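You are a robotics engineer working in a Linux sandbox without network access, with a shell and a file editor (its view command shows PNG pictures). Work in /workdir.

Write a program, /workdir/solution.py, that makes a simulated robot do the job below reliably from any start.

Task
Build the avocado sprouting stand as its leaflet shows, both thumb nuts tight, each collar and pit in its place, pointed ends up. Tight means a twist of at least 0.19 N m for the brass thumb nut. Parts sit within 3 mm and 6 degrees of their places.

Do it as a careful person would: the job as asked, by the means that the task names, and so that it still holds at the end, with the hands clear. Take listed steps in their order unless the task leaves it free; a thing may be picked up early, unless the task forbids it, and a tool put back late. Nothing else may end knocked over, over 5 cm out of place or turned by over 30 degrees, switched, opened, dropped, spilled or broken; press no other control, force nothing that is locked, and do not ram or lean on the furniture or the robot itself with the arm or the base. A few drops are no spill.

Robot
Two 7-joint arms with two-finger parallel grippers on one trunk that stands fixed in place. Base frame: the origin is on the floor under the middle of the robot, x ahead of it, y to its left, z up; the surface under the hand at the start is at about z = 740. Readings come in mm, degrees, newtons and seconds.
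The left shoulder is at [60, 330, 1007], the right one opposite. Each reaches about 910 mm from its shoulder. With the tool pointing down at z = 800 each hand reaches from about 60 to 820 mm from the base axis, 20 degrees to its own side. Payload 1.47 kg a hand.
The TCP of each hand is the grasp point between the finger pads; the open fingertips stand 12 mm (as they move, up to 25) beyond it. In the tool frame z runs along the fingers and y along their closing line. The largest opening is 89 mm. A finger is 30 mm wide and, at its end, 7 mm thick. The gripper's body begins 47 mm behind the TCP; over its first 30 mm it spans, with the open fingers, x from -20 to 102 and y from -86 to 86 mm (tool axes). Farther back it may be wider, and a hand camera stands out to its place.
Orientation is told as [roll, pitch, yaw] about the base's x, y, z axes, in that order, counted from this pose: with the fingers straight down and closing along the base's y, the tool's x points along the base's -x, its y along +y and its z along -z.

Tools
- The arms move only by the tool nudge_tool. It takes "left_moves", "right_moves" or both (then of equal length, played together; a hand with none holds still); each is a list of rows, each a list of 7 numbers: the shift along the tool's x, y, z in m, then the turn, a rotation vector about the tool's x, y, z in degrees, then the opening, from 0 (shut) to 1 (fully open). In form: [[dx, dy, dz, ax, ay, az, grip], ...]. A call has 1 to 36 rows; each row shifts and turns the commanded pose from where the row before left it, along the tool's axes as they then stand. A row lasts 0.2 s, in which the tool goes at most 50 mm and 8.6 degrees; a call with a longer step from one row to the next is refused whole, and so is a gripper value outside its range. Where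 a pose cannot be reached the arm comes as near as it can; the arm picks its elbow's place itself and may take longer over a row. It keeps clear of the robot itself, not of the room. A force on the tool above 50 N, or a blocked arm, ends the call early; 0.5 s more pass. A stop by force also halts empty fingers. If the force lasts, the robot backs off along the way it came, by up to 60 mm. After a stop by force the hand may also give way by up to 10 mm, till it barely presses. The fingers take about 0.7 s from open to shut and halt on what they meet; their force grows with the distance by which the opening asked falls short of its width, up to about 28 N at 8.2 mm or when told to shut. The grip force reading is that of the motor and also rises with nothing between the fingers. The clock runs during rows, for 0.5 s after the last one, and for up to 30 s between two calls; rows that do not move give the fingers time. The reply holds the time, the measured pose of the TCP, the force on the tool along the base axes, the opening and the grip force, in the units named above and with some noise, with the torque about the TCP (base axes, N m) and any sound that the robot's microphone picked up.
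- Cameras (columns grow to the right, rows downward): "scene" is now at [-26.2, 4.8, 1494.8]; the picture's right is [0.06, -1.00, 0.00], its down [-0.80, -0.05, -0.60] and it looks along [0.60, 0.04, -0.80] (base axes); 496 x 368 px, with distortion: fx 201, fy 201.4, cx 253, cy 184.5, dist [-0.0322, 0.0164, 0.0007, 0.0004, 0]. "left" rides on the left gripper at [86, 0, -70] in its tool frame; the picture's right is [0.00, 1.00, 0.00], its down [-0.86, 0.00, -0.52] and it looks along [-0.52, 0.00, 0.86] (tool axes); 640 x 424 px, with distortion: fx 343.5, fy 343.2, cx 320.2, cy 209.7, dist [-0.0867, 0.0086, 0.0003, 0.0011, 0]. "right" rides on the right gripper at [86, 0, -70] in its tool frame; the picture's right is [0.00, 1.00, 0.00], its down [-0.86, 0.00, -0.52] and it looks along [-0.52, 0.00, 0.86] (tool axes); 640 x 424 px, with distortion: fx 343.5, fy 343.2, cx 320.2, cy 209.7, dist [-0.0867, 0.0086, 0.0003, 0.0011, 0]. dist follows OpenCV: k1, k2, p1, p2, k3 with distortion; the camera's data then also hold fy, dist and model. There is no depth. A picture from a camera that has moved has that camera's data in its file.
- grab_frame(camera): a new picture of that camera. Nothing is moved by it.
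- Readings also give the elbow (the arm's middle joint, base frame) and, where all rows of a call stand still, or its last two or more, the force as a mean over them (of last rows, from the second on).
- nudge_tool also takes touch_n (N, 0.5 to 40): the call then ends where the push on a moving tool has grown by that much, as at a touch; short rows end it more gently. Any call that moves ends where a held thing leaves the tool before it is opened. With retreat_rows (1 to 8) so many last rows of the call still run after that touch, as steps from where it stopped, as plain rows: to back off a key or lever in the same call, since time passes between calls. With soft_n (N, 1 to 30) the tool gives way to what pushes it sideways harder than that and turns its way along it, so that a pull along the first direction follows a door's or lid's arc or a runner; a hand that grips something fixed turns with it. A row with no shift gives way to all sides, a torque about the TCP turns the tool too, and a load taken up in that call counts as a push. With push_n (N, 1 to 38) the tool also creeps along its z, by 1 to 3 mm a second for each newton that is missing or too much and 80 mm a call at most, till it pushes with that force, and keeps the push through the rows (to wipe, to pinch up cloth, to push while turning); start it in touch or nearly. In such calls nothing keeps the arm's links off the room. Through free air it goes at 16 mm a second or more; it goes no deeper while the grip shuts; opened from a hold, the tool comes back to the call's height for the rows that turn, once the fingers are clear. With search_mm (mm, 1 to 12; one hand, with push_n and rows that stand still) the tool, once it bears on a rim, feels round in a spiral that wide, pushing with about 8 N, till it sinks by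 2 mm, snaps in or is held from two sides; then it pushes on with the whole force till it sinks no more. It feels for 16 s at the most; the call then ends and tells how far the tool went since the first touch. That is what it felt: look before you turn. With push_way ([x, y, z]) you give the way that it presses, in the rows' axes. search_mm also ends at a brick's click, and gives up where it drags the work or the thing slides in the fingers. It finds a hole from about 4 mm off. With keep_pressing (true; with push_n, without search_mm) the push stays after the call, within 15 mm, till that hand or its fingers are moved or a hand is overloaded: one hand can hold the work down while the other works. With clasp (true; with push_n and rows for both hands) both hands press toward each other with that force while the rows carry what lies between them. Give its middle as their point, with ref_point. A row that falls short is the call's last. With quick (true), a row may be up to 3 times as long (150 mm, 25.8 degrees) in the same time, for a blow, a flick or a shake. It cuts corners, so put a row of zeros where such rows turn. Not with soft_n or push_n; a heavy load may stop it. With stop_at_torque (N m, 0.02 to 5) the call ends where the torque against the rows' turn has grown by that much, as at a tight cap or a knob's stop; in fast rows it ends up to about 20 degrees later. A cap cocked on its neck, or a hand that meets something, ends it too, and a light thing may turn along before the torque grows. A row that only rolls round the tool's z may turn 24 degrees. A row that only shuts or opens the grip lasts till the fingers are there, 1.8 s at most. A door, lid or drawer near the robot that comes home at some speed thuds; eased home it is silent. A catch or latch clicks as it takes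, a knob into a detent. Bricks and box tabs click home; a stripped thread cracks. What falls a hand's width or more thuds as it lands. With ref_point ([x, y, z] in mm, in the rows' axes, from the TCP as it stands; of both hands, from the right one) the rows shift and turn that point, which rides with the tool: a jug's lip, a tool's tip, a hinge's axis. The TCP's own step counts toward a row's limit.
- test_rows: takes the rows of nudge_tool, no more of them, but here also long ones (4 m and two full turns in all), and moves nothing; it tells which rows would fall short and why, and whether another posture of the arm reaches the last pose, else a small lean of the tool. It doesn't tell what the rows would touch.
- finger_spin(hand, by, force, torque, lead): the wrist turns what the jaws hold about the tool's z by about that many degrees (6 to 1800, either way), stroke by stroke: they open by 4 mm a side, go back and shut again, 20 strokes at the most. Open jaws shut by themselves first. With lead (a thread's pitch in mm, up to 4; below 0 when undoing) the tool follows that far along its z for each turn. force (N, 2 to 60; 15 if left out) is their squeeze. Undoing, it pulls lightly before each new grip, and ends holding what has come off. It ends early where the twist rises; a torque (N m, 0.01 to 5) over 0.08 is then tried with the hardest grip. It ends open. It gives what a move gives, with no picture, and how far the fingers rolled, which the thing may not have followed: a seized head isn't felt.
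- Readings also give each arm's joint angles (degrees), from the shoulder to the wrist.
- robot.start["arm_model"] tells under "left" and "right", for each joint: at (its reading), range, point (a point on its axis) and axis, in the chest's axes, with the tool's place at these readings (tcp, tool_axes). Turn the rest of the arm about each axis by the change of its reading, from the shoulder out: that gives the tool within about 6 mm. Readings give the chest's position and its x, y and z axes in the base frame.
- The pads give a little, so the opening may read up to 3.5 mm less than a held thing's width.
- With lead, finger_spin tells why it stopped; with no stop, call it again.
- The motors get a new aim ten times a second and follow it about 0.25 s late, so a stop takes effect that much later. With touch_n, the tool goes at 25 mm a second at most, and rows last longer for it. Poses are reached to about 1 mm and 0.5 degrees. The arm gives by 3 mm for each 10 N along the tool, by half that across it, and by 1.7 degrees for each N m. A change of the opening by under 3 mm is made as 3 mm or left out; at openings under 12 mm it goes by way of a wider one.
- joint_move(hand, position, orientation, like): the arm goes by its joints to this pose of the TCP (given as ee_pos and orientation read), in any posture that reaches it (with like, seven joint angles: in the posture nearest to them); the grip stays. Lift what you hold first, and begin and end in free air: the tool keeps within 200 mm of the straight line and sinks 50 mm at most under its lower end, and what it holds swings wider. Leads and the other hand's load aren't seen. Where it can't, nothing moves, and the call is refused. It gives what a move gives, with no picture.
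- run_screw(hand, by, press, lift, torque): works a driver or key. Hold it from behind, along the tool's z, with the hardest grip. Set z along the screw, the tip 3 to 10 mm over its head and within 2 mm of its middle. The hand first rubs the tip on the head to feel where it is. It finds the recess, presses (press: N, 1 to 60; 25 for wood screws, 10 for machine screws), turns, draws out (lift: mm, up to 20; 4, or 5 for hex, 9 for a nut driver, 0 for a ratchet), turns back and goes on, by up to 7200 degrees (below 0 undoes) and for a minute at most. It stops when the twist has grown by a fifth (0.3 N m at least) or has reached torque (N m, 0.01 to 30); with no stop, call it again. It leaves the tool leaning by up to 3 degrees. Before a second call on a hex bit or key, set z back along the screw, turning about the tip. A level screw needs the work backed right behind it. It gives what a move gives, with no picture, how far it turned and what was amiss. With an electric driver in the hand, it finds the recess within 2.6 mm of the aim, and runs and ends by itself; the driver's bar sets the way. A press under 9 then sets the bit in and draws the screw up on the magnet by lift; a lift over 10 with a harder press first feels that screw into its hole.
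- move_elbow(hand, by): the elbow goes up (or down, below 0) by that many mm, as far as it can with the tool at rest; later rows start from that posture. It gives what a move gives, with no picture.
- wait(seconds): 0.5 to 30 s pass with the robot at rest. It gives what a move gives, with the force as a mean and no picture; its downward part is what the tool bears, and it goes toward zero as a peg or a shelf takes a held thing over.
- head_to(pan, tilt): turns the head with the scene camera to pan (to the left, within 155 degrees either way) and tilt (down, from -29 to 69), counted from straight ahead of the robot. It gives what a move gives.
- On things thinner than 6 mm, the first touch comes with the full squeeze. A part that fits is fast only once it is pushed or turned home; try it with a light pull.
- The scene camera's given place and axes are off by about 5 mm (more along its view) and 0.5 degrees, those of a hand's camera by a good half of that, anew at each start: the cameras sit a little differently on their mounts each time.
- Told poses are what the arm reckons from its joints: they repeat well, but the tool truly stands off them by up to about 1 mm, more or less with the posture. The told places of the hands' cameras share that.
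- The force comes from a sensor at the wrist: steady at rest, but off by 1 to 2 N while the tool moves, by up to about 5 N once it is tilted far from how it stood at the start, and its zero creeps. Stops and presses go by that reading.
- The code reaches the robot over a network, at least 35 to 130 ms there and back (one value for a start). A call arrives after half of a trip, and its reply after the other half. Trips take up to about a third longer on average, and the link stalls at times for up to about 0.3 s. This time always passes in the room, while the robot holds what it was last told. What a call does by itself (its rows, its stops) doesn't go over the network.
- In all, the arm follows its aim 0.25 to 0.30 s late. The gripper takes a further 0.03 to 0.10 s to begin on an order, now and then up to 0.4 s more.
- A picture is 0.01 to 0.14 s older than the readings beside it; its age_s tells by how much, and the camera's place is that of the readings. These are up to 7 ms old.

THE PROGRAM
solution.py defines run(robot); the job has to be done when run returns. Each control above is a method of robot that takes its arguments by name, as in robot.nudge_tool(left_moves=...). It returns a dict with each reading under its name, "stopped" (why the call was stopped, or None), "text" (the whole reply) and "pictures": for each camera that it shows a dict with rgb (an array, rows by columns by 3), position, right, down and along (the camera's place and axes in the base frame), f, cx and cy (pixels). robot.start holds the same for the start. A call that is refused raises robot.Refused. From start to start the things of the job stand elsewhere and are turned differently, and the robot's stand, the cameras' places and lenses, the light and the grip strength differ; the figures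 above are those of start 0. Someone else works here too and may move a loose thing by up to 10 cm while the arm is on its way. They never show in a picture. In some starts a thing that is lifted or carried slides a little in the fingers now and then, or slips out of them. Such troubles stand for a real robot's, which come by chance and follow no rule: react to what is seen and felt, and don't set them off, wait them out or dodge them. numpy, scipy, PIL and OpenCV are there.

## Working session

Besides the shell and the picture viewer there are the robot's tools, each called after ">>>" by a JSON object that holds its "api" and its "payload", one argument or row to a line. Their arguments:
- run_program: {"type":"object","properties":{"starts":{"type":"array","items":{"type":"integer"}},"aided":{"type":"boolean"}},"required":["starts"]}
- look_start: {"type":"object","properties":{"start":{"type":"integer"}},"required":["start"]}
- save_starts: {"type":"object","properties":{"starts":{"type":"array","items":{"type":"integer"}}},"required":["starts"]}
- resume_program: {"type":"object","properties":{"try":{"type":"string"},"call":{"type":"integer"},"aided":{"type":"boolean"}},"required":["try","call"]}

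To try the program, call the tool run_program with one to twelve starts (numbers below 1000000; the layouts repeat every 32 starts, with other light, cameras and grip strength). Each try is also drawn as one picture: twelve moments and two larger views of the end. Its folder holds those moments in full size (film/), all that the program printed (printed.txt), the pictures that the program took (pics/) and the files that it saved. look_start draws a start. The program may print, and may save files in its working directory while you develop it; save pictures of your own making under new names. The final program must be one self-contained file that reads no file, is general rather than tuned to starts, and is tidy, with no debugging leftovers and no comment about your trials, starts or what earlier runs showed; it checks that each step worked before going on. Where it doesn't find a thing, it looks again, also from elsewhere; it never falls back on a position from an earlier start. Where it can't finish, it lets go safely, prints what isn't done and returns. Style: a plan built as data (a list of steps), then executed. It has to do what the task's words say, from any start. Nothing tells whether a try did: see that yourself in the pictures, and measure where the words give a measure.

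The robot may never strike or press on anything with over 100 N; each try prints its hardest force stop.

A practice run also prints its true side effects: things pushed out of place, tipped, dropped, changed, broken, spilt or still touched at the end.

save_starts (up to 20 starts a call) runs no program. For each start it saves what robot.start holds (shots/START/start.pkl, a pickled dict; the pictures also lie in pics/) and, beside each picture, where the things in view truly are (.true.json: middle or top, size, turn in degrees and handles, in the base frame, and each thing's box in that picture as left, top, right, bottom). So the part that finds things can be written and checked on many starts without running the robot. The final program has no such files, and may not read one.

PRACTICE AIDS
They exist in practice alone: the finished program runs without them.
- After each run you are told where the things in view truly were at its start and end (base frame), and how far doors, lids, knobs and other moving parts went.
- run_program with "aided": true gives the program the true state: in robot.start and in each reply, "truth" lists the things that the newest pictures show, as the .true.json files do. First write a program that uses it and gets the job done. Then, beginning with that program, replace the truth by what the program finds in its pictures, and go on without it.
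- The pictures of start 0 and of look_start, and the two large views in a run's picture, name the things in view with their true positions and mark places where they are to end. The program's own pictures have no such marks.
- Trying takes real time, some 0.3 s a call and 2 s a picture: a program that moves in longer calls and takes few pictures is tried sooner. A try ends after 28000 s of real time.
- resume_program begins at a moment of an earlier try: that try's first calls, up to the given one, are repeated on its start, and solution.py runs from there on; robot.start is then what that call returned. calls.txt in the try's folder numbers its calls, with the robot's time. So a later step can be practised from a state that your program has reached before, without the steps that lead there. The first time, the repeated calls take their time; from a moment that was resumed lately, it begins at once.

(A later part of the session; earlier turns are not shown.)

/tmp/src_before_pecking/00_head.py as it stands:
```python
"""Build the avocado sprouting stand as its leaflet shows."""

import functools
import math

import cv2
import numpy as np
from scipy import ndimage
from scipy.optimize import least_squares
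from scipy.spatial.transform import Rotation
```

```bash
cd /workdir; ls runs | tail -20; cat dev/build.sh; cat dev/resume.py
```

```text
039_start322
039_start323
040_start324
040_start325
040_start326
040_start327
040_start328
040_start329
040_start330
040_start331
041_start332
041_start333
041_start334
041_start335
041_start336
041_start337
041_start338
041_start339
042_start266
042_start298
#!/bin/bash
# build.sh [dev [extra python]]
cd /workdir; python - "$@" <<'P'
import glob,sys
parts=[open(f).read().strip('\n') for f in sorted(glob.glob('src/*.py'))]
s=parts[0]+'\n\n'+'\n\n\n'.join(parts[1:])+'\n'
if len(sys.argv)>1: s+=open('dev/tail.py').read()+'\n'+'\n'.join(sys.argv[2:])+'\n'
compile(s,'solution.py','exec'); open('solution.py','w').write(s); print(len(s.splitlines()),'lines')
P
# resume.py RUN step|r|pN [laststep] [extra py|@file] -> builds solution.py, prints try/call   (pN: things as of picture N)
import sys,glob,pickle,base64,subprocess,os
run=glob.glob(f'/workdir/runs/{sys.argv[1]}*')[0]; a=sys.argv[2]; j=int(sys.argv[3]) if len(sys.argv)>3 else 99
rows=[l.split() for l in open(run+'/calls.txt') if l[0].isdigit()]
if a[0]=='p':
    p=pickle.load(open(f'{run}/p{int(a[1:]):03d}.pkl','rb')); off=len(rows)-p.get('total',len(rows))
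    grabs=[k for k,r in enumerate(rows) if r[3]=='grab_frame']; npics=len(glob.glob(run+'/p[0-9]*.pkl')); k=grabs[len(grabs)-1-npics+int(a[1:])-1]
    while rows[k][3] in('grab_frame','test_rows'): k-=1
    n=[int(rows[k][0])]; t=float(rows[k][1])
    S=[(pickle.load(open(f,'rb')),f) for f in glob.glob(run+'/[sr][0-9]*.pkl')]; d,f=max((x for x in S if x[0]['t']<=t+.1),key=lambda x:x[0]['t']); i=int(f[-6:-4]) if f[-7]=='s' else -1
    homes={}
    d['things']=[(nm,dict(pose=T,goal=g,doubtful=bool(g is None and abs(T[2,2])<.9 and nm!='leafy'),**({'home':homes[nm]} if homes.get(nm) is not None else {}))) for nm,T,g in p['things']]
    for h in d['hands']: h.pop('aim'); h.pop('asked')
    raw=pickle.dumps(d)
else:
    i=-1 if a=='r' else int(a)
    f=f'{run}/s{i:02d}.pkl' if i>=0 else [x for x in (f'{run}/r00.pkl',f'{run}/s00.pkl') if os.path.exists(x)][0]
    raw=open(f,'rb').read(); t=pickle.loads(raw)['t']
    n=[int(r[0]) for r in rows if abs(float(r[1])-t)<0.051 and r[3] not in('grab_frame','test_rows')]
x=f"Builder.survey=lambda b:_load(b,{base64.b64encode(raw)!r})\nPLAN[1:]=PLAN[{i+2}:{j+3}]\n"+"\n".join(open(a[1:]).read() if a[0]=='@' else a for a in sys.argv[4:])
subprocess.run(['/workdir/dev/build.sh','dev',x]); print('try',os.path.basename(run),'call',n,'step',i)
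```

```bash
cd /workdir && cat src/00_head.py src/05_sizes.py src/50_hand.py
```

```text
"""Build the avocado sprouting stand as its leaflet shows."""

import contextlib
import functools
import itertools
import math

import cv2
import numpy as np
from scipy import ndimage
from scipy.optimize import least_squares
from scipy.spatial.transform import Rotation
# ---------------------------------------------------------------- sizes (mm)
# Each part's frame stands at the middle of its foot, with z along its height.

TABLE = 740.0
BASE_HEIGHT = 22.0
POST_X = 130.0
VASE_X = 78.0
STAKE_SPOT = (39.0, 21.0)
TENON = 15.0
POST_SHOULDER = 73.0
POST_HEIGHT = 92.0
RAIL_THICKNESS = 9.0
RAIL_Z = BASE_HEIGHT - TENON + POST_SHOULDER
RAIL_TOP = RAIL_Z + RAIL_THICKNESS
VASE_Z = 16.0
VASE_HEIGHT = 100.0
BORE = 23.75
SPIGOT = 8.0
COLLAR_HEIGHT = 18.0
COLLAR_Z = VASE_Z + VASE_HEIGHT - SPIGOT
PIT_Z = COLLAR_Z + 4.5
PIT_BELLY = 17.0
PIT_PROFILE = ((-0.4, 3), (0.7, 6.6), (2.9, 10.5), (6, 13.8), (10, 16.3), (14, 17.4), (17, 17.6), (21, 17.2), (26, 15.7),
               (31, 13.1), (36, 9.4), (40, 5.3), (42.7, 1.5))
STAKE_Z = 6.0
STAKE_LENGTH = 200.0
THREAD = 6.0
PIT_DROP = 0.8
RIM_ROOM = 1.2
TURNING_ROOM = 10.0
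RAKE_ROOM = 14.0
SHOVE = 40.0
HOLDER_FLOOR = 5.0
RACK_SEATS = {"bare": (-10.0, 0.0, 48.0), "sprouted": (50.0, 0.0, 48.0), "stake": (86.0, 0.0, 12.0)}

FULL_OPENING = 88.8
ARM_SPAN = 648.9
WRIST_BACK = 246.8
WRIST_ASIDE = 76.0
CAMERA_SEAT = np.array([86.0, 0.0, -70.0])
# ---------------------------------------------------------------- one arm


class Hand:
    """An arm with its gripper and camera."""

    def __init__(self, link, name, side):
        self.link, self.name, self.side = link, name, side
        self.shoulder = np.array([60.0, 330.0 * side, 1007.0])
        self.mount = np.zeros(9)
        self.rest = frame((412, 330 * side, 1046), tool_turn(180, 31))
        self.parking = frame((340, 470 * side, 1070), tool_turn(180 + 20 * side, 15))
        self.meeting = frame((470, 0, 1060), tool_turn(90 * side, 90))
        self.seats = []
        self.aim = self.pose
        self.asked = FULL_OPENING
        self.part = None
        self.hold = None
        self.first_sight = None
        self.origin = None
        self.strained = False
        self.way_out = None

    def reading(self, name):
        return self.link.reply[f"{self.name}_{name}"]

    @property
    def told(self):
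        turn = Rotation.from_euler("xyz", self.reading("orientation"), degrees=True).as_matrix()
        return frame(self.reading("ee_pos"), turn @ TOOL_DOWN)

    @property
    def pose(self):
        return shifted(self.told, self.mount[6:])

    @property
    def opening(self):
        return float(self.reading("gripper_width"))

    @property
    def force(self):
        return np.array(self.reading("ft_force"), float)

    @property
    def joints(self):
        return np.array(self.reading("joint angles"), float)

    def pad(self):
        """The middle between the pads in the tool's frame, with y across them and z as far down as may be."""
        down = unit(-self.pose[2, :3] * (1, 0, 1))
        return frame((0, 0, finger_reach(self.opening) - 10), np.array([np.cross((0, 1, 0), down), (0, 1, 0), down]).T)

    def cramped(self):
        """Whether the elbow has wandered so far that a joint may run out of travel."""
        sideways = abs(np.prod(np.sin(np.radians(self.joints[1:3]))))
        return self.strained or sideways > 0.45 or bool((np.abs(self.joints[[0, 2, 4]]) > (100, 100, 60)).any())

    def wrist(self, tool):
        flange = tool[:3, 3] - WRIST_BACK * tool[:3, 2]
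        inward = unit((self.shoulder - flange) * (1, 1, 0))
        lean = tool[:3, 2] - UP
        return flange + WRIST_ASIDE * (inward - lean * (inward @ tool[:3, 2]) / max(1 - tool[2, 2], 0.1))

    def forearm(self, tool):
        """The wrist's pose, with x along the forearm as flat as that may lie."""
        wrist = self.wrist(tool)
        way = self.shoulder + 130 * UP - wrist
        return flat(*wrist, heading(way)) @ frame(turn=swing((1, 0, 0), (np.linalg.norm(way[:2]), 0, way[2])))

    def spare_reach(self, tool):
        return ARM_SPAN - float(np.linalg.norm(self.wrist(tool) - self.shoulder))

    def bearing(self, tool):
        return heading(tool[:3, 3] - WRIST_BACK * tool[:3, 2] - self.shoulder)

    def twist(self, tool):
        """About where the last joint stands at this pose; it ends near 175 degrees either way."""
        return wrap(tool_angles(tool[:3, :3])[0] - self.bearing(tool) - 180)

    def within_reach(self, tool, spare=8.0):
        """The pose, drawn toward the shoulder as far as the arm's length demands."""
        for _ in range(4):
            lack = spare - self.spare_reach(tool)
            if lack <= 0.2:
                break
            tool = shifted(tool, 1.05 * lack * unit((self.shoulder - self.wrist(tool)) * (1, 1, 0)))
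        return tool

    def clear_of_shoulder(self, tool):
        outward = (tool[:3, 3] - WRIST_BACK * tool[:3, 2] - self.shoulder) * (1, 1, 0)
        return shifted(tool, max(0.0, 240 - np.linalg.norm(outward)) * unit(outward))

    def leg(self, start, end, stride):
        """Like line, but drawn in wherever the wrist would swing out of the arm's reach."""
        spare = min(15.0, self.spare_reach(start), self.spare_reach(end))
        return [self.within_reach(pose, spare) for pose in self.line(start, end, stride)]

    def through(self, corners, stride=42.0):
        legs = [self.leg(a, b, stride) for a, b in zip(corners, corners[1:]) if np.abs(a - b).max() > 1e-3]
        return sum(legs, []) or corners[-1:]

    def climb(self, pose, height, spare, inward=0.0):
        """Poses from this one up to a height: at first straight, then drawn in till the arm has so much reach to spare."""
        rise = height - pose[2, 3]
        shares = np.linspace(0, 1, math.ceil(rise / 38) + 1)[1:]
        return [pose] + [self.within_reach(shifted(pose, (-inward * share ** 2, 0, rise * share)), 3 + (spare - 3) * share ** 2)
                         for share in shares]

    def line(self, start, end, stride=45.0, count=None):
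        """Poses from start to end, turning the way that the last joint allows."""
        a, b = tool_angles(start[:3, :3]), tool_angles(end[:3, :3])
        around = self.twist(end) - self.twist(start) + wrap(self.bearing(end) - self.bearing(start))
        b[0] = a[0] + (wrap(b[0] - a[0]) if abs(wrap(b[0] - a[0])) < 20 else around)
        shift = end[:3, 3] - start[:3, 3]
        count = count or math.ceil(max(1, np.linalg.norm(shift) / stride, np.linalg.norm(b - a) / 8))
        return [frame(start[:3, 3] + shift * k, tool_turn(*(a + (b - a) * k))) for k in np.arange(1, count + 1) / count]

    def rows(self, path, start=None):
        rows, last = [], self.aim if start is None else start
        grip = float(np.clip(self.asked / FULL_OPENING, 0, 1))
        for pose in path:
            step = inverse(last) @ pose
            count = math.ceil(max(np.linalg.norm(step[:3, 3]) / 49, np.linalg.norm(rotation_vector(step[:3, :3])) / 8.5, 0.5))
            for k in range(1, count + 1):
                nearer = pose if k == count else last @ frame(step[:3, 3] / (count - k + 1),
                                                              rotation(rotation_vector(step[:3, :3]) / (count - k + 1)))
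                piece = inverse(last) @ nearer
                rows.append([*map(float, piece[:3, 3] / 1000), *map(float, rotation_vector(piece[:3, :3])), grip])
                last, step = nearer, inverse(nearer) @ pose
        return rows

    def play(self, path, **options):
        """Send the tool through the poses. Gives why it was stopped, or None."""
        rows = self.rows(path)
        for first in range(0, len(rows), 36):
            stopped = self.link.call("nudge_tool", **{f"{self.name}_moves": rows[first:first + 36]}, **options)["stopped"]
            if stopped:
                break
        way = unit((path[-1] - [self.aim, *path][-2])[:3, 3]) * bool(stopped)
        reached = shifted(path[-1], way * (way @ (self.pose - path[-1])[:3, 3]))
        miss = as_six(inverse(reached) @ self.pose)
        near = np.linalg.norm(miss[:3]) < 5 and np.linalg.norm(miss[3:]) < 2
        self.aim = reached @ offset(0.4 * miss) if near else self.pose
        return stopped

    def reset(self):
        """Go to the resting pose in a posture that leaves the wrist room to turn either way."""
        self.link.call("joint_move", hand=self.name, position=self.rest[:3, 3].tolist(), orientation=[0, 31, 180],
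                       like=[0, -50, 0, 155, 0, 44, 0])
        self.aim, self.strained = self.pose, False

    def move(self, goal, stride=45.0, **options):
        return self.play(self.line(self.aim, goal, stride), **options)

    def set_opening(self, width):
        self.asked = float(np.clip(width, 0, FULL_OPENING))
        self.link.call("nudge_tool", **{f"{self.name}_moves": self.rows([self.aim] * 2)})

    def picture(self):
        data = self.link.robot.grab_frame(camera=self.name)["pictures"][self.name]
        picture = Picture(data, self.mount, self.told, self.opening)
        self.seats.append(as_six(inverse(self.told) @ picture.told))
        picture.told_tool = picture.told @ inverse(offset(np.median(self.seats, 0)))
        if self.part:
            self.part.pose = picture.tool @ self.hold
        return picture


class Link:
    """The robot, with its latest readings."""

    def __init__(self, robot):
        self.robot = robot
        self.reply = robot.start

    def call(self, control, **arguments):
        try:
            self.reply = getattr(self.robot, control)(**arguments)
        except self.robot.Refused as refusal:
            raise Trouble(f"{control} was refused: {refusal}") from refusal
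        return self.reply
```

```bash
cd /workdir && cat src/80_building.py src/90_plan.py
```

```text
# ---------------------------------------------------------------- handling

# Squeeze (N) and twist (N m) of each spin. Weak fingers slip on a nut, so later spins ask for less, but always for more than tight.
NUT_SPINS = ((25, 0.24), (25, 0.24), (15, 0.24), (15, 0.22), (15, 0.21), (15, 0.205))


def next_peck(misses):
    """Where a hole most likely is that was expected at the origin and was not hit at these spots."""
    spots = np.dstack(np.meshgrid(*[np.arange(-5, 5.1, 0.25)] * 2))
    chance = (1 + np.sum(spots ** 2, 2) / 3) ** -2.5
    for miss in misses:
        chance *= 1 - 0.85 * np.exp(-(np.linalg.norm(spots - miss, axis=2) / 0.85) ** 4)
    return spots.reshape(-1, 2)[ndimage.gaussian_filter(chance, 2.5).argmax()]


class Builder(Lookout):
    """Carries out the steps with both hands."""

    step = ""

    # ---- taking up

    def approach(self, move):
        """Take the hand close to a thing and see that it is still there."""
        hand, part, stance = move.hand, move.part, move.pick
        hand.asked = stance.opening
        self.go(hand, hand.within_reach(shifted(stance.tool, 55 * stance.way), 3))
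        shift = self.look_at(hand, part)
        if shift is None:
            raise self.lose(part, "the part is not where it was seen")
        if shift > 8:
            raise Trouble("the part has shifted")

    def grasp(self, move):
        """Look at a thing from close by and close the fingers on it."""
        hand, part, stance, grip = move.hand, move.part, move.pick, move.grip
        self.approach(move)
        in_collar = part.kind.layer == "pit" and part.pose[2, 3] > TABLE + COLLAR_Z
        tool = shifted(part.pose @ flat(0, 0, 0, stance.turn) @ grip.tool, RIM_ROOM * in_collar * UP)
        hand.way_out = stance.way
        hand.move(shifted(tool, 40 * stance.way))
        if hand.move(tool, touch_n=6) and hand.pose[2, 3] > tool[2, 3] + 2 or np.linalg.norm((hand.pose - tool)[:3, 3]) > 5:
            raise self.lose(part, "the hand met something on the way down")
        if (self.look_at(hand, part) or 0) > 4:
            raise Trouble("the part has shifted")
        if not self.close_on(hand, part):
            raise self.lose(part, "the fingers did not close on the part")

    def close_on(self, hand, part):
        """Close the fingers on a thing. Gives whether they have got it; if not, they open again."""
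        before, opening, width = hand.pose, hand.asked, self.scene.kind_of(part).width
        hand.set_opening(width - 10)
        if -5 < hand.opening - width < 3 and gap(hand.pose, before) <= 3:
            return True
        hand.set_opening(opening)
        return False

    def take(self, move):
        """Grip a part and see how it lies between the pads."""
        hand, part, stance, grip = move.hand, move.part, move.pick, move.grip
        self.grasp(move)
        pad = hand.pad()
        slip = inverse(pad) @ inverse(hand.pose) @ part.pose @ flat(0, 0, 0, stance.turn) @ grip.tool @ pad
        free = float(part.kind.layer == "pit")
        hand.part, hand.way_out = part, None
        hand.hold = pad @ offset(as_six(slip) * (1, 0, 1, free, 1, free)) @ inverse(pad) @ inverse(grip.tool)
        picture = hand.picture()
        level, agreement = self.measure_hold(hand, picture, 1.5, 0.05, 0.05)
        anyhow, better = self.measure_hold(hand, picture, 4, 5, 6)
        hand.hold = anyhow if better > agreement + 0.25 else hand.hold if picture.flat else level
        hand.first_sight = self.measure_hold(hand, picture, 0.05, 5, 3)[0]
        part.pose = hand.pose @ hand.hold
        hand.origin = part.pose, stance

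    def take_over(self, move):
        """Have the other hand fetch the overturned rail and hold it up on end, and grip it from behind."""
        giver, hand, rail = move.fetch.hand, move.hand, move.part
        self.take(move.fetch)
        self.pull_out(giver)
        self.go(giver, giver.meeting)
        self.watch_hold(giver, giver.picture())
        rail.pose = giver.pose @ giver.hold
        righted = rail.pose @ frame(RAIL_THICKNESS * UP, rotation((180, 0, 0)))
        tool = righted @ move.grip.tool
        hand.asked = FULL_OPENING
        self.travel(hand, shifted(tool, -55 * tool[:3, 2]))
        hand.way_out = -tool[:3, 2]
        if hand.move(tool, touch_n=8) or not self.close_on(hand, rail):
            self.withdraw(hand)
            self.check_grip(giver)
            raise Trouble("the rail does not pass from hand to hand")
        self.let_go(giver, FULL_OPENING, -giver.pose[:3, 2])
        hand.part, hand.hold, hand.origin, hand.way_out = rail, inverse(hand.pose) @ righted, giver.origin, None
        rail.overturned = False
        hand.hold = hand.first_sight = self.measure_hold(hand, hand.picture(), 3, 3, 3)[0]
        self.park(giver)
        self.travel(hand, frame(hand.aim[:3, 3], tool_turn(90 * hand.side)))

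    def measure_hold(self, hand, picture, level, down, pitch):
        """Fit the held part to a picture of the hand's own camera, given how far it may have gone between the pads."""
        pad = hand.pad()
        egg = 10.0 if hand.part.kind is PITS["leafy"] else 1.0
        pitch = 0.05 if hand.part.kind is NUT else pitch
        fit = Fit([picture], hand.part.kind.all_edges, lambda x: picture.tool @ pad @ offset(x) @ inverse(pad) @ hand.hold,
                  (level, 0.2, down, 0.15 * egg, pitch, 0.15 * egg)).pin_down(30)
        fit.x *= np.array((1, 0, 1, egg > 1, 1, egg > 1)) * (fit.agreement > 0.25)
        return inverse(picture.tool) @ fit.pose, fit.agreement

    def watch_hold(self, hand, picture):
        """Notice whether the held part has slid in the fingers, by how its picture has changed since it was gripped."""
        cloud = hand.part.kind.cloud
        sunk, agreement = self.measure_hold(hand, picture, 0.05, 5, 3)
        anyhow, better = self.measure_hold(hand, picture, 4, 5, 6)
        if better > agreement + 0.2:
            hand.hold = hand.first_sight = anyhow
        elif min(np.linalg.norm(moved(sunk, cloud) - moved(hold, cloud), axis=1).mean() for hold in (hand.first_sight, hand.hold)) > 1.2:
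            hand.hold, hand.first_sight = sunk @ inverse(hand.first_sight) @ hand.hold, sunk

    def sight_tip(self, hand, picture, height=None):
        """Swing the held stake about the pads till its tip lies where it shows against the rail, at its height or a known one."""
        pose, pad = picture.tool @ hand.hold, (picture.tool @ hand.pad())[:3, 3]
        ahead = unit((picture.eye - pose[:3, 3]) * (1, 1, 0))
        along, across = np.arange(-30, 24, 0.25), np.arange(-6, 6.1, 0.25)
        pixels = picture.pixels(pose[:3, 3] + along[:, None, None] * ahead + across[:, None] * np.cross(ahead, UP))
        straw = picture.sample(picture.layer("straw"), pixels, -1.0)
        stretches = ndimage.find_objects(ndimage.label(straw[:, len(across) // 2] > 0.13)[0])
        length, end = max(((rows.stop - rows.start, rows.stop) for rows, in stretches), default=(0, 0))
        if length > 20 and end < len(along) and straw[end - 20:end + 8].min() > -0.5:
            middle = round(np.average(np.arange(len(across)), weights=np.maximum(straw[end - 14] - 0.12, 0)))
            tip = picture.on_level(pixels[end - 8, middle], pose[2, 3] if height is None else height)
            top = moved(pose, (0, 0, (pad - pose[:3, 3]) @ pose[:3, 2]))
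            hand.hold = inverse(picture.tool) @ frame(tip, swing(pose[:3, 2], top - tip) @ pose[:3, :3])

    # ---- setting down

    def hover(self, hand, pose, aside=0.0):
        """Carry the held part over a pose, or so far in front of that, and see how it is held by now. Gives the picture."""
        rise = max(self.planner.rise(hand.part, pose), 20) + aside / 5
        self.go(hand, shifted(pose @ inverse(hand.hold), (-aside, 0, rise)))
        picture = hand.picture()
        if hand.part.kind is not STAKE:
            self.watch_hold(hand, picture)
        return picture

    def lower(self, hand, seat, depth, push, slack=2.5):
        """Lower the held part to its seat and peck about on each rim that it meets. Gives whether it got there."""
        aim, height, misses, pivot = seat, depth, [], None
        for _ in range(16):
            tool = aim @ inverse(hand.hold)
            above = shifted(tool, (height + 4) * UP)
            corner = shifted(hand.aim, (above[2, 3] - hand.aim[2, 3]) * UP) if misses else shifted(above, (hand.aim[2, 3] - above[2, 3]) * UP)
            self.check_grip(hand, hand.play(hand.line(hand.aim, corner, 20.0) + hand.line(corner, above, 20.0)))
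            self.check_grip(hand, hand.move(shifted(tool, -6 * UP), 2.0, touch_n=push))
            part = hand.pose @ hand.hold
            before, height = height, part[2, 3] - seat[2, 3]
            if height < slack:
                return True
            if height < before - 12 and hand.part.kind in (VASE, STAKE):
                misses, pivot = [], moved(part, (0, 0, depth - height - RAIL_THICKNESS / 2))
                if hand.part.kind is VASE:
                    pivot[:2] = (pivot[:2] + seat[:2, 3]) / 2
            if hand.part.kind is STAKE and -2.5 < part[2, 3] - TABLE - RAIL_TOP < 12:
                self.sight_tip(hand, hand.picture(), TABLE + RAIL_TOP)
                part, height = hand.pose @ hand.hold, depth
            misses.append(part[:2, 3] - seat[:2, 3])
            aim = shifted(seat, (*next_peck(misses), 0))
            if pivot is not None:
                aim[:3, :3] = swing(seat[:3, 2], pivot - aim[:3, 3] - height * UP) @ seat[:3, :3]
        return False

    def poise(self, hand, seat):
        """Bring the held pit just over its seat, so exactly that it will not roll as it drops in. Gives whether it got there."""
        tool = shifted(seat, PIT_DROP * UP) @ inverse(hand.hold)
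        hand.move(shifted(tool, (hand.aim[2, 3] - tool[2, 3]) * UP))
        free = hand.force[2]
        touched = hand.move(shifted(tool, 5 * UP), 4.0, touch_n=4)
        self.check_grip(hand, touched)
        for attempt in range(0 if touched else 12):
            self.check_grip(hand, hand.play([shifted(tool, 5 * UP), shifted(tool, 2 * UP), tool]))
            miss = gap(hand.pose @ hand.hold @ frame((0, 0, PIT_BELLY)), seat)
            if miss < 0.22 + 0.035 * attempt or hand.force[2] > free + 5:
                return miss < 1.5
        return False

    def let_go(self, hand, opening, way):
        part, hand.part = hand.part, None
        part.pose = hand.pose @ hand.hold
        hand.set_opening(opening)
        hand.way_out = way
        self.withdraw(hand)

    def withdraw(self, hand):
        if hand.way_out is not None:
            hand.move(hand.within_reach(shifted(hand.aim, 55 * hand.way_out), 3), 20.0)
            hand.way_out = None

    def set_down(self, hand, pose, stance):
        """Put the held part on the table, or back where it came from."""
        part = hand.part
        self.hover(hand, pose)
        depth = self.planner.rise(part, pose) + TURNING_ROOM
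        self.lower(hand, shifted(pose, -TURNING_ROOM * UP), depth, 3, slack=TURNING_ROOM + 8)
        self.let_go(hand, stance.opening, stance.way)
        part.pose = frame((*part.pose[:2, 3], pose[2, 3]), pose[:3, :3])
        part.doubtful = max(tilt(pose), tilt(hand.origin[0])) > 2 or not part.kind.stands

    def tighten(self, hand):
        """Run the held nut down its stud till the twist rises, and let go of it."""
        wrist, nut, tight = hand.joints[6], hand.part, False
        nut.pose, hand.part, hand.way_out, hand.asked = hand.pose @ hand.hold, None, UP, 50
        for force, torque in NUT_SPINS:
            stopped = self.link.call("finger_spin", hand=hand.name, by=1800, force=force, torque=torque, lead=1.0)["stopped"]
            if stopped and "slip" not in stopped:
                tight = "torque asked for" in stopped
                break
        hand.aim = hand.pose
        hand.set_opening(50)
        self.withdraw(hand)
        back = (hand.joints[6] - wrist) * hand.side
        hand.play([hand.aim @ flat(0, 0, 0, back * share) for share in (0.25, 0.5, 0.75, 1)])
        if not tight:
            nut.doubtful = self.scene.base.doubtful = True
            raise Trouble("the nut does not get tight")

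    def bring_in(self, move, place):
        """Bring the held part into its place."""
        hand = move.hand

        def seat():
            return self.scene.base.pose @ place.goal @ flat(0, 0, place.thread, move.place.turn)

        for _ in range(3):
            self.pull_out(hand)
            picture = self.hover(hand, seat(), 75.0 * (place.kind in (RAIL, VASE)))
            self.check_stand(picture)
            if place.kind is STAKE:
                self.sight_tip(hand, picture)
            if place.kind.layer == "pit":
                if self.poise(hand, self.measure_collar(place.goal, [picture]) @ flat(0, 0, 0, move.place.turn)):
                    return
            elif self.lower(hand, seat(), place.depth, place.push, place.slack):
                return
        raise Trouble("the part does not go into its place")

    def put_in(self, move, place):
        """Put a part in its place, let go of it and see that it sits right. A nut may be on its stud already."""
        hand, part = move.hand, move.part
        if move.fetch:
            self.take_over(move)
        else:
            self.take(move)
        seat = self.scene.base.pose @ place.goal
        if not (place.thread and gap(part.pose, seat) < 3 and part.pose[2, 3] < seat[2, 3] + place.thread + 1):
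            self.bring_in(move, place)
        if place.thread:
            self.tighten(hand)
        else:
            self.let_go(hand, move.place.opening, move.place.way)
        part.goal, self.stand_just_found = place.goal, False
        self.confirm(part, place.lean, hand)

    def slide(self, move):
        """Grip a board and slide it over the table. What lay against it may roll."""
        hand, board = move.hand, move.part
        step, lying = (move.goal - board.pose)[:3, 3], self.scene.neighbours([board.pose @ frame((x, 0, 0)) for x in (-90, 0, 90)], board)
        self.grasp(move)
        start = hand.pose
        hand.move(shifted(hand.aim, step), 4.0, touch_n=15)
        step = (hand.pose - start)[:3, 3] * (1, 1, 0)
        self.scene.carry(board, shifted(board.pose, step))
        self.scene.slid[board.kind] += step
        for part in lying:
            part.doubtful |= tilt(part.pose) > 45
        hand.set_opening(move.place.opening)
        hand.way_out = move.place.way
        self.withdraw(hand)
        if self.look_at(hand, board) is None:
            raise self.lose(board, "the board is not where it was slid to")

    def rake(self, move):
        """Lay the shut fingers lightly on a part and draw it over the table."""
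        hand, part, stance = move.hand, move.part, move.pick
        middle, step = moved(part.pose, (0, 0, part.kind.middle)), (move.goal - part.pose)[:3, 3]
        self.approach(move)
        tool = shifted(stance.tool, (moved(part.pose, (0, 0, part.kind.middle)) - middle) * (1, 1, 0))
        hand.way_out, part.doubtful = stance.way, True
        if hand.move(hand.within_reach(shifted(tool, RAKE_ROOM * UP), 3), touch_n=6):
            raise Trouble("the hand met something on the way down")
        hand.move(hand.within_reach(shifted(tool, -3 * UP), 3), 1.5, touch_n=4)
        hand.move(shifted(hand.aim, step), 4.0, touch_n=12)
        part.pose, hand.way_out = move.goal, UP
        self.withdraw(hand)

    def put_aside(self, move):
        """Carry out a move that does not end in a place of the stand."""
        if move.grip in RAKES:
            return self.rake(move)
        if not move.part.movable:
            return self.slide(move)
        self.take(move)
        self.pull_out(move.hand)
        self.set_down(move.hand, move.goal @ flat(0, 0, 0, move.place.turn), move.place)

    def pull_out(self, hand):
        """Lift the held part till it is free; a tall one that leans in a hole comes out along its axis."""
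        pose = hand.pose @ hand.hold
        way = pose[:3, 2] if tilt(pose) < 30 and hand.part.kind.height > 60 else UP
        self.check_grip(hand, hand.move(shifted(hand.aim, self.planner.rise(hand.part, pose) * way), 12.0))

    def recover(self):
        """Get the hands free; a part that one of them still holds goes back to where it came from."""
        for hand in self.hands:
            for by_way_of_parking in (False, True):
                with contextlib.suppress(Trouble):
                    if hand.part:
                        self.pull_out(hand)
                        if by_way_of_parking:
                            self.park(hand)
                        self.set_down(hand, *hand.origin)
            if hand.part:
                hand.move(shifted(hand.aim, (TABLE - moved(hand.pose @ hand.hold, hand.part.kind.cloud)[:, 2].min() - 5) * UP), touch_n=3)
                hand.part.doubtful = True
                self.let_go(hand, hand.origin[1].opening, hand.origin[1].way)
            self.withdraw(hand)

    # ---- whole steps

    def persist(self, attempt):
        """Repeat an attempt till it tells that the step is done; after each trouble the hands are freed first."""
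        troubles = []
        for _ in range(30):
            try:
                if self.scene.base.doubtful:
                    self.find_stand()
                if attempt():
                    return
            except MISHAPS as trouble:
                print(f"Trouble with {self.step}: {trouble}.")
                troubles.append(str(trouble))
                self.recover()
                if troubles.count(troubles[-1]) > 7:
                    break
        raise Trouble(troubles[-1] if troubles else "the part is never free to be put in")

    def make_room(self):
        """Put aside the parts that the growing stand would hem in."""

        def attempt():
            self.look_for(self.scene.places[0].kind)
            move = self.planner.room_making(self.scene.places)
            if move:
                self.put_aside(move)
            return not move

        self.persist(attempt)

    def build_in(self, place):
        """Get a part of the right kind into a place, in as many moves as that takes."""

        def attempt():
            if self.scene.occupant(place):
                self.confirm(self.scene.occupant(place), place.lean)
                return True
            self.look_for(place.kind)
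            parts = self.scene.loose(place.kind)
            move = self.planner.next_move(parts, self.scene.base.pose @ place.goal, place.kind is NUT)
            if not move:
                for part in parts + self.scene.neighbours([part.pose for part in parts], None)[:len(parts) + 2]:
                    part.doubtful = True
                raise Trouble("no hand can get at the part")
            if move.final:
                self.put_in(move, place)
            else:
                self.put_aside(move)
            return move.final

        self.persist(attempt)

    def press_home(self, place):
        """Press on a nut with the shut fingers and feel that it is down: a part that jams in the rail may draw it up with its posts."""

        def attempt():
            move = self.planner.pressing(self.scene.occupant(place), self.scene.base.pose @ place.goal)
            if not move:
                raise Trouble("no hand can get at the nut")
            hand, stance = move.hand, move.pick
            hand.asked = 0.0
            self.go(hand, shifted(stance.tool, 40 * stance.way))
            self.check_stand(hand.picture())
            tool = self.scene.base.pose @ place.goal @ flat(0, 0, 0, stance.turn) @ move.grip.tool
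            hand.way_out = stance.way
            hand.move(shifted(tool, 12 * UP))
            hand.move(shifted(tool, -10 * UP), 2.0, touch_n=12)
            if abs(hand.pose[2, 3] - tool[2, 3]) > 3:
                raise Trouble("the posts are not down in the base")
            self.withdraw(hand)
            return True

        self.persist(attempt)

    def put_back(self):
        """Slide the rack and the posts' holder back if they had to go far."""

        def attempt():
            for board in self.scene.loose(RACK) + self.scene.loose(HOLDER):
                if self.scene.astray(board) > 3:
                    move = self.planner.shove(board, lambda limit: 0.0, self.planner.misplacement(board))
                    if not move:
                        raise Trouble("a board cannot be slid back")
                    self.slide(move)
                    return False
            return True

        self.persist(attempt)

    def check_all(self, places):
        """Look at these places once more. If a part has to be put in again, the others are checked anew after it."""
        pending = list(places)
        for _ in range(6 * len(places)):
            place = pending.pop(0)
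            try:
                self.confirm(self.scene.occupant(place), place.lean + 0.7)
            except Trouble:
                self.build_in(place)
                pending = [other for other in places if other is not place]
            if not pending:
                return
        raise Trouble("the parts keep shifting each other")

    def clear_off(self):
        self.recover()
        for hand in self.hands:
            self.park(hand)
# ---------------------------------------------------------------- the plan


class Place:
    """Where a part belongs, in the base's frame.

    depth: how far it goes down from where it can first meet a rim. push: the force that ends its way down.
    slack: how near to its seat it has to get. thread: how much further it is screwed. lean: how aslant it may look there.
    """

    def __init__(self, kind, spot, depth=0.0, push=0.0, slack=2.5, thread=0.0, lean=5.5):
        self.kind, self.goal, self.depth, self.push = kind, frame(spot), depth, push
        self.slack, self.thread, self.lean = slack, thread, lean


ENDS = {"NEW": -POST_X, "IN LEAF": POST_X}
LABELS = {"NEW": -VASE_X, "SPROUTED": 0.0, "IN LEAF": VASE_X}
PIT_PLACES = {f"the {name} pit": Place(kind, (x, 0, PIT_Z), lean=4.3) for (name, kind), x in zip(PITS.items(), LABELS.values())}
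PARTS = {
    **{f"the post at the {end} end": Place(POST, (x, 0, BASE_HEIGHT - TENON), TENON, 10) for end, x in ENDS.items()},
    "the rail": Place(RAIL, (0, 0, RAIL_Z), POST_HEIGHT - POST_SHOULDER, 3),
    **{f"the thumb nut at the {end} end": Place(NUT, (x, 0, RAIL_TOP), 5, 4, thread=THREAD, lean=12) for end, x in ENDS.items()},
    **{f"the vase at {label}": Place(VASE, (x, 0, VASE_Z), RAIL_TOP - VASE_Z, 5) for label, x in LABELS.items()},
    **{f"the {name} collar": Place(kind, (x, 0, COLLAR_Z), SPIGOT + 2, 5) for (name, kind), x in zip(COLLARS.items(), LABELS.values())},
    **PIT_PLACES,
    "the stake": Place(STAKE, (*STAKE_SPOT, STAKE_Z), RAIL_TOP - STAKE_Z, 3, slack=4),
}

PLAN = [
    ("finding the base and the parts", Builder.survey, ()),
    ("making room around the base", Builder.make_room, ()),
    *[(name, Builder.build_in, (place,)) for name, place in PARTS.items()],
    ("putting back what was slid aside", Builder.put_back, ()),
    *[(f"pressing on {name}", Builder.press_home, (place,)) for name, place in PARTS.items() if place.kind is NUT],
    ("the last check", Builder.check_all, (list(PIT_PLACES.values()),)),
]


def run(robot):
    builder = Builder(robot, list(PARTS.values()))
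    pending = list(PLAN)
    try:
        while pending:
            builder.step, action, arguments = pending[0]
            action(builder, *arguments)
            pending.pop(0)
        print("The stand is built.")
    except MISHAPS as trouble:
        print(f"Stopped because {trouble}. Not done: {', '.join(name for name, _, _ in pending)}.")
    finally:
        with contextlib.suppress(*MISHAPS):
            builder.clear_off()
```

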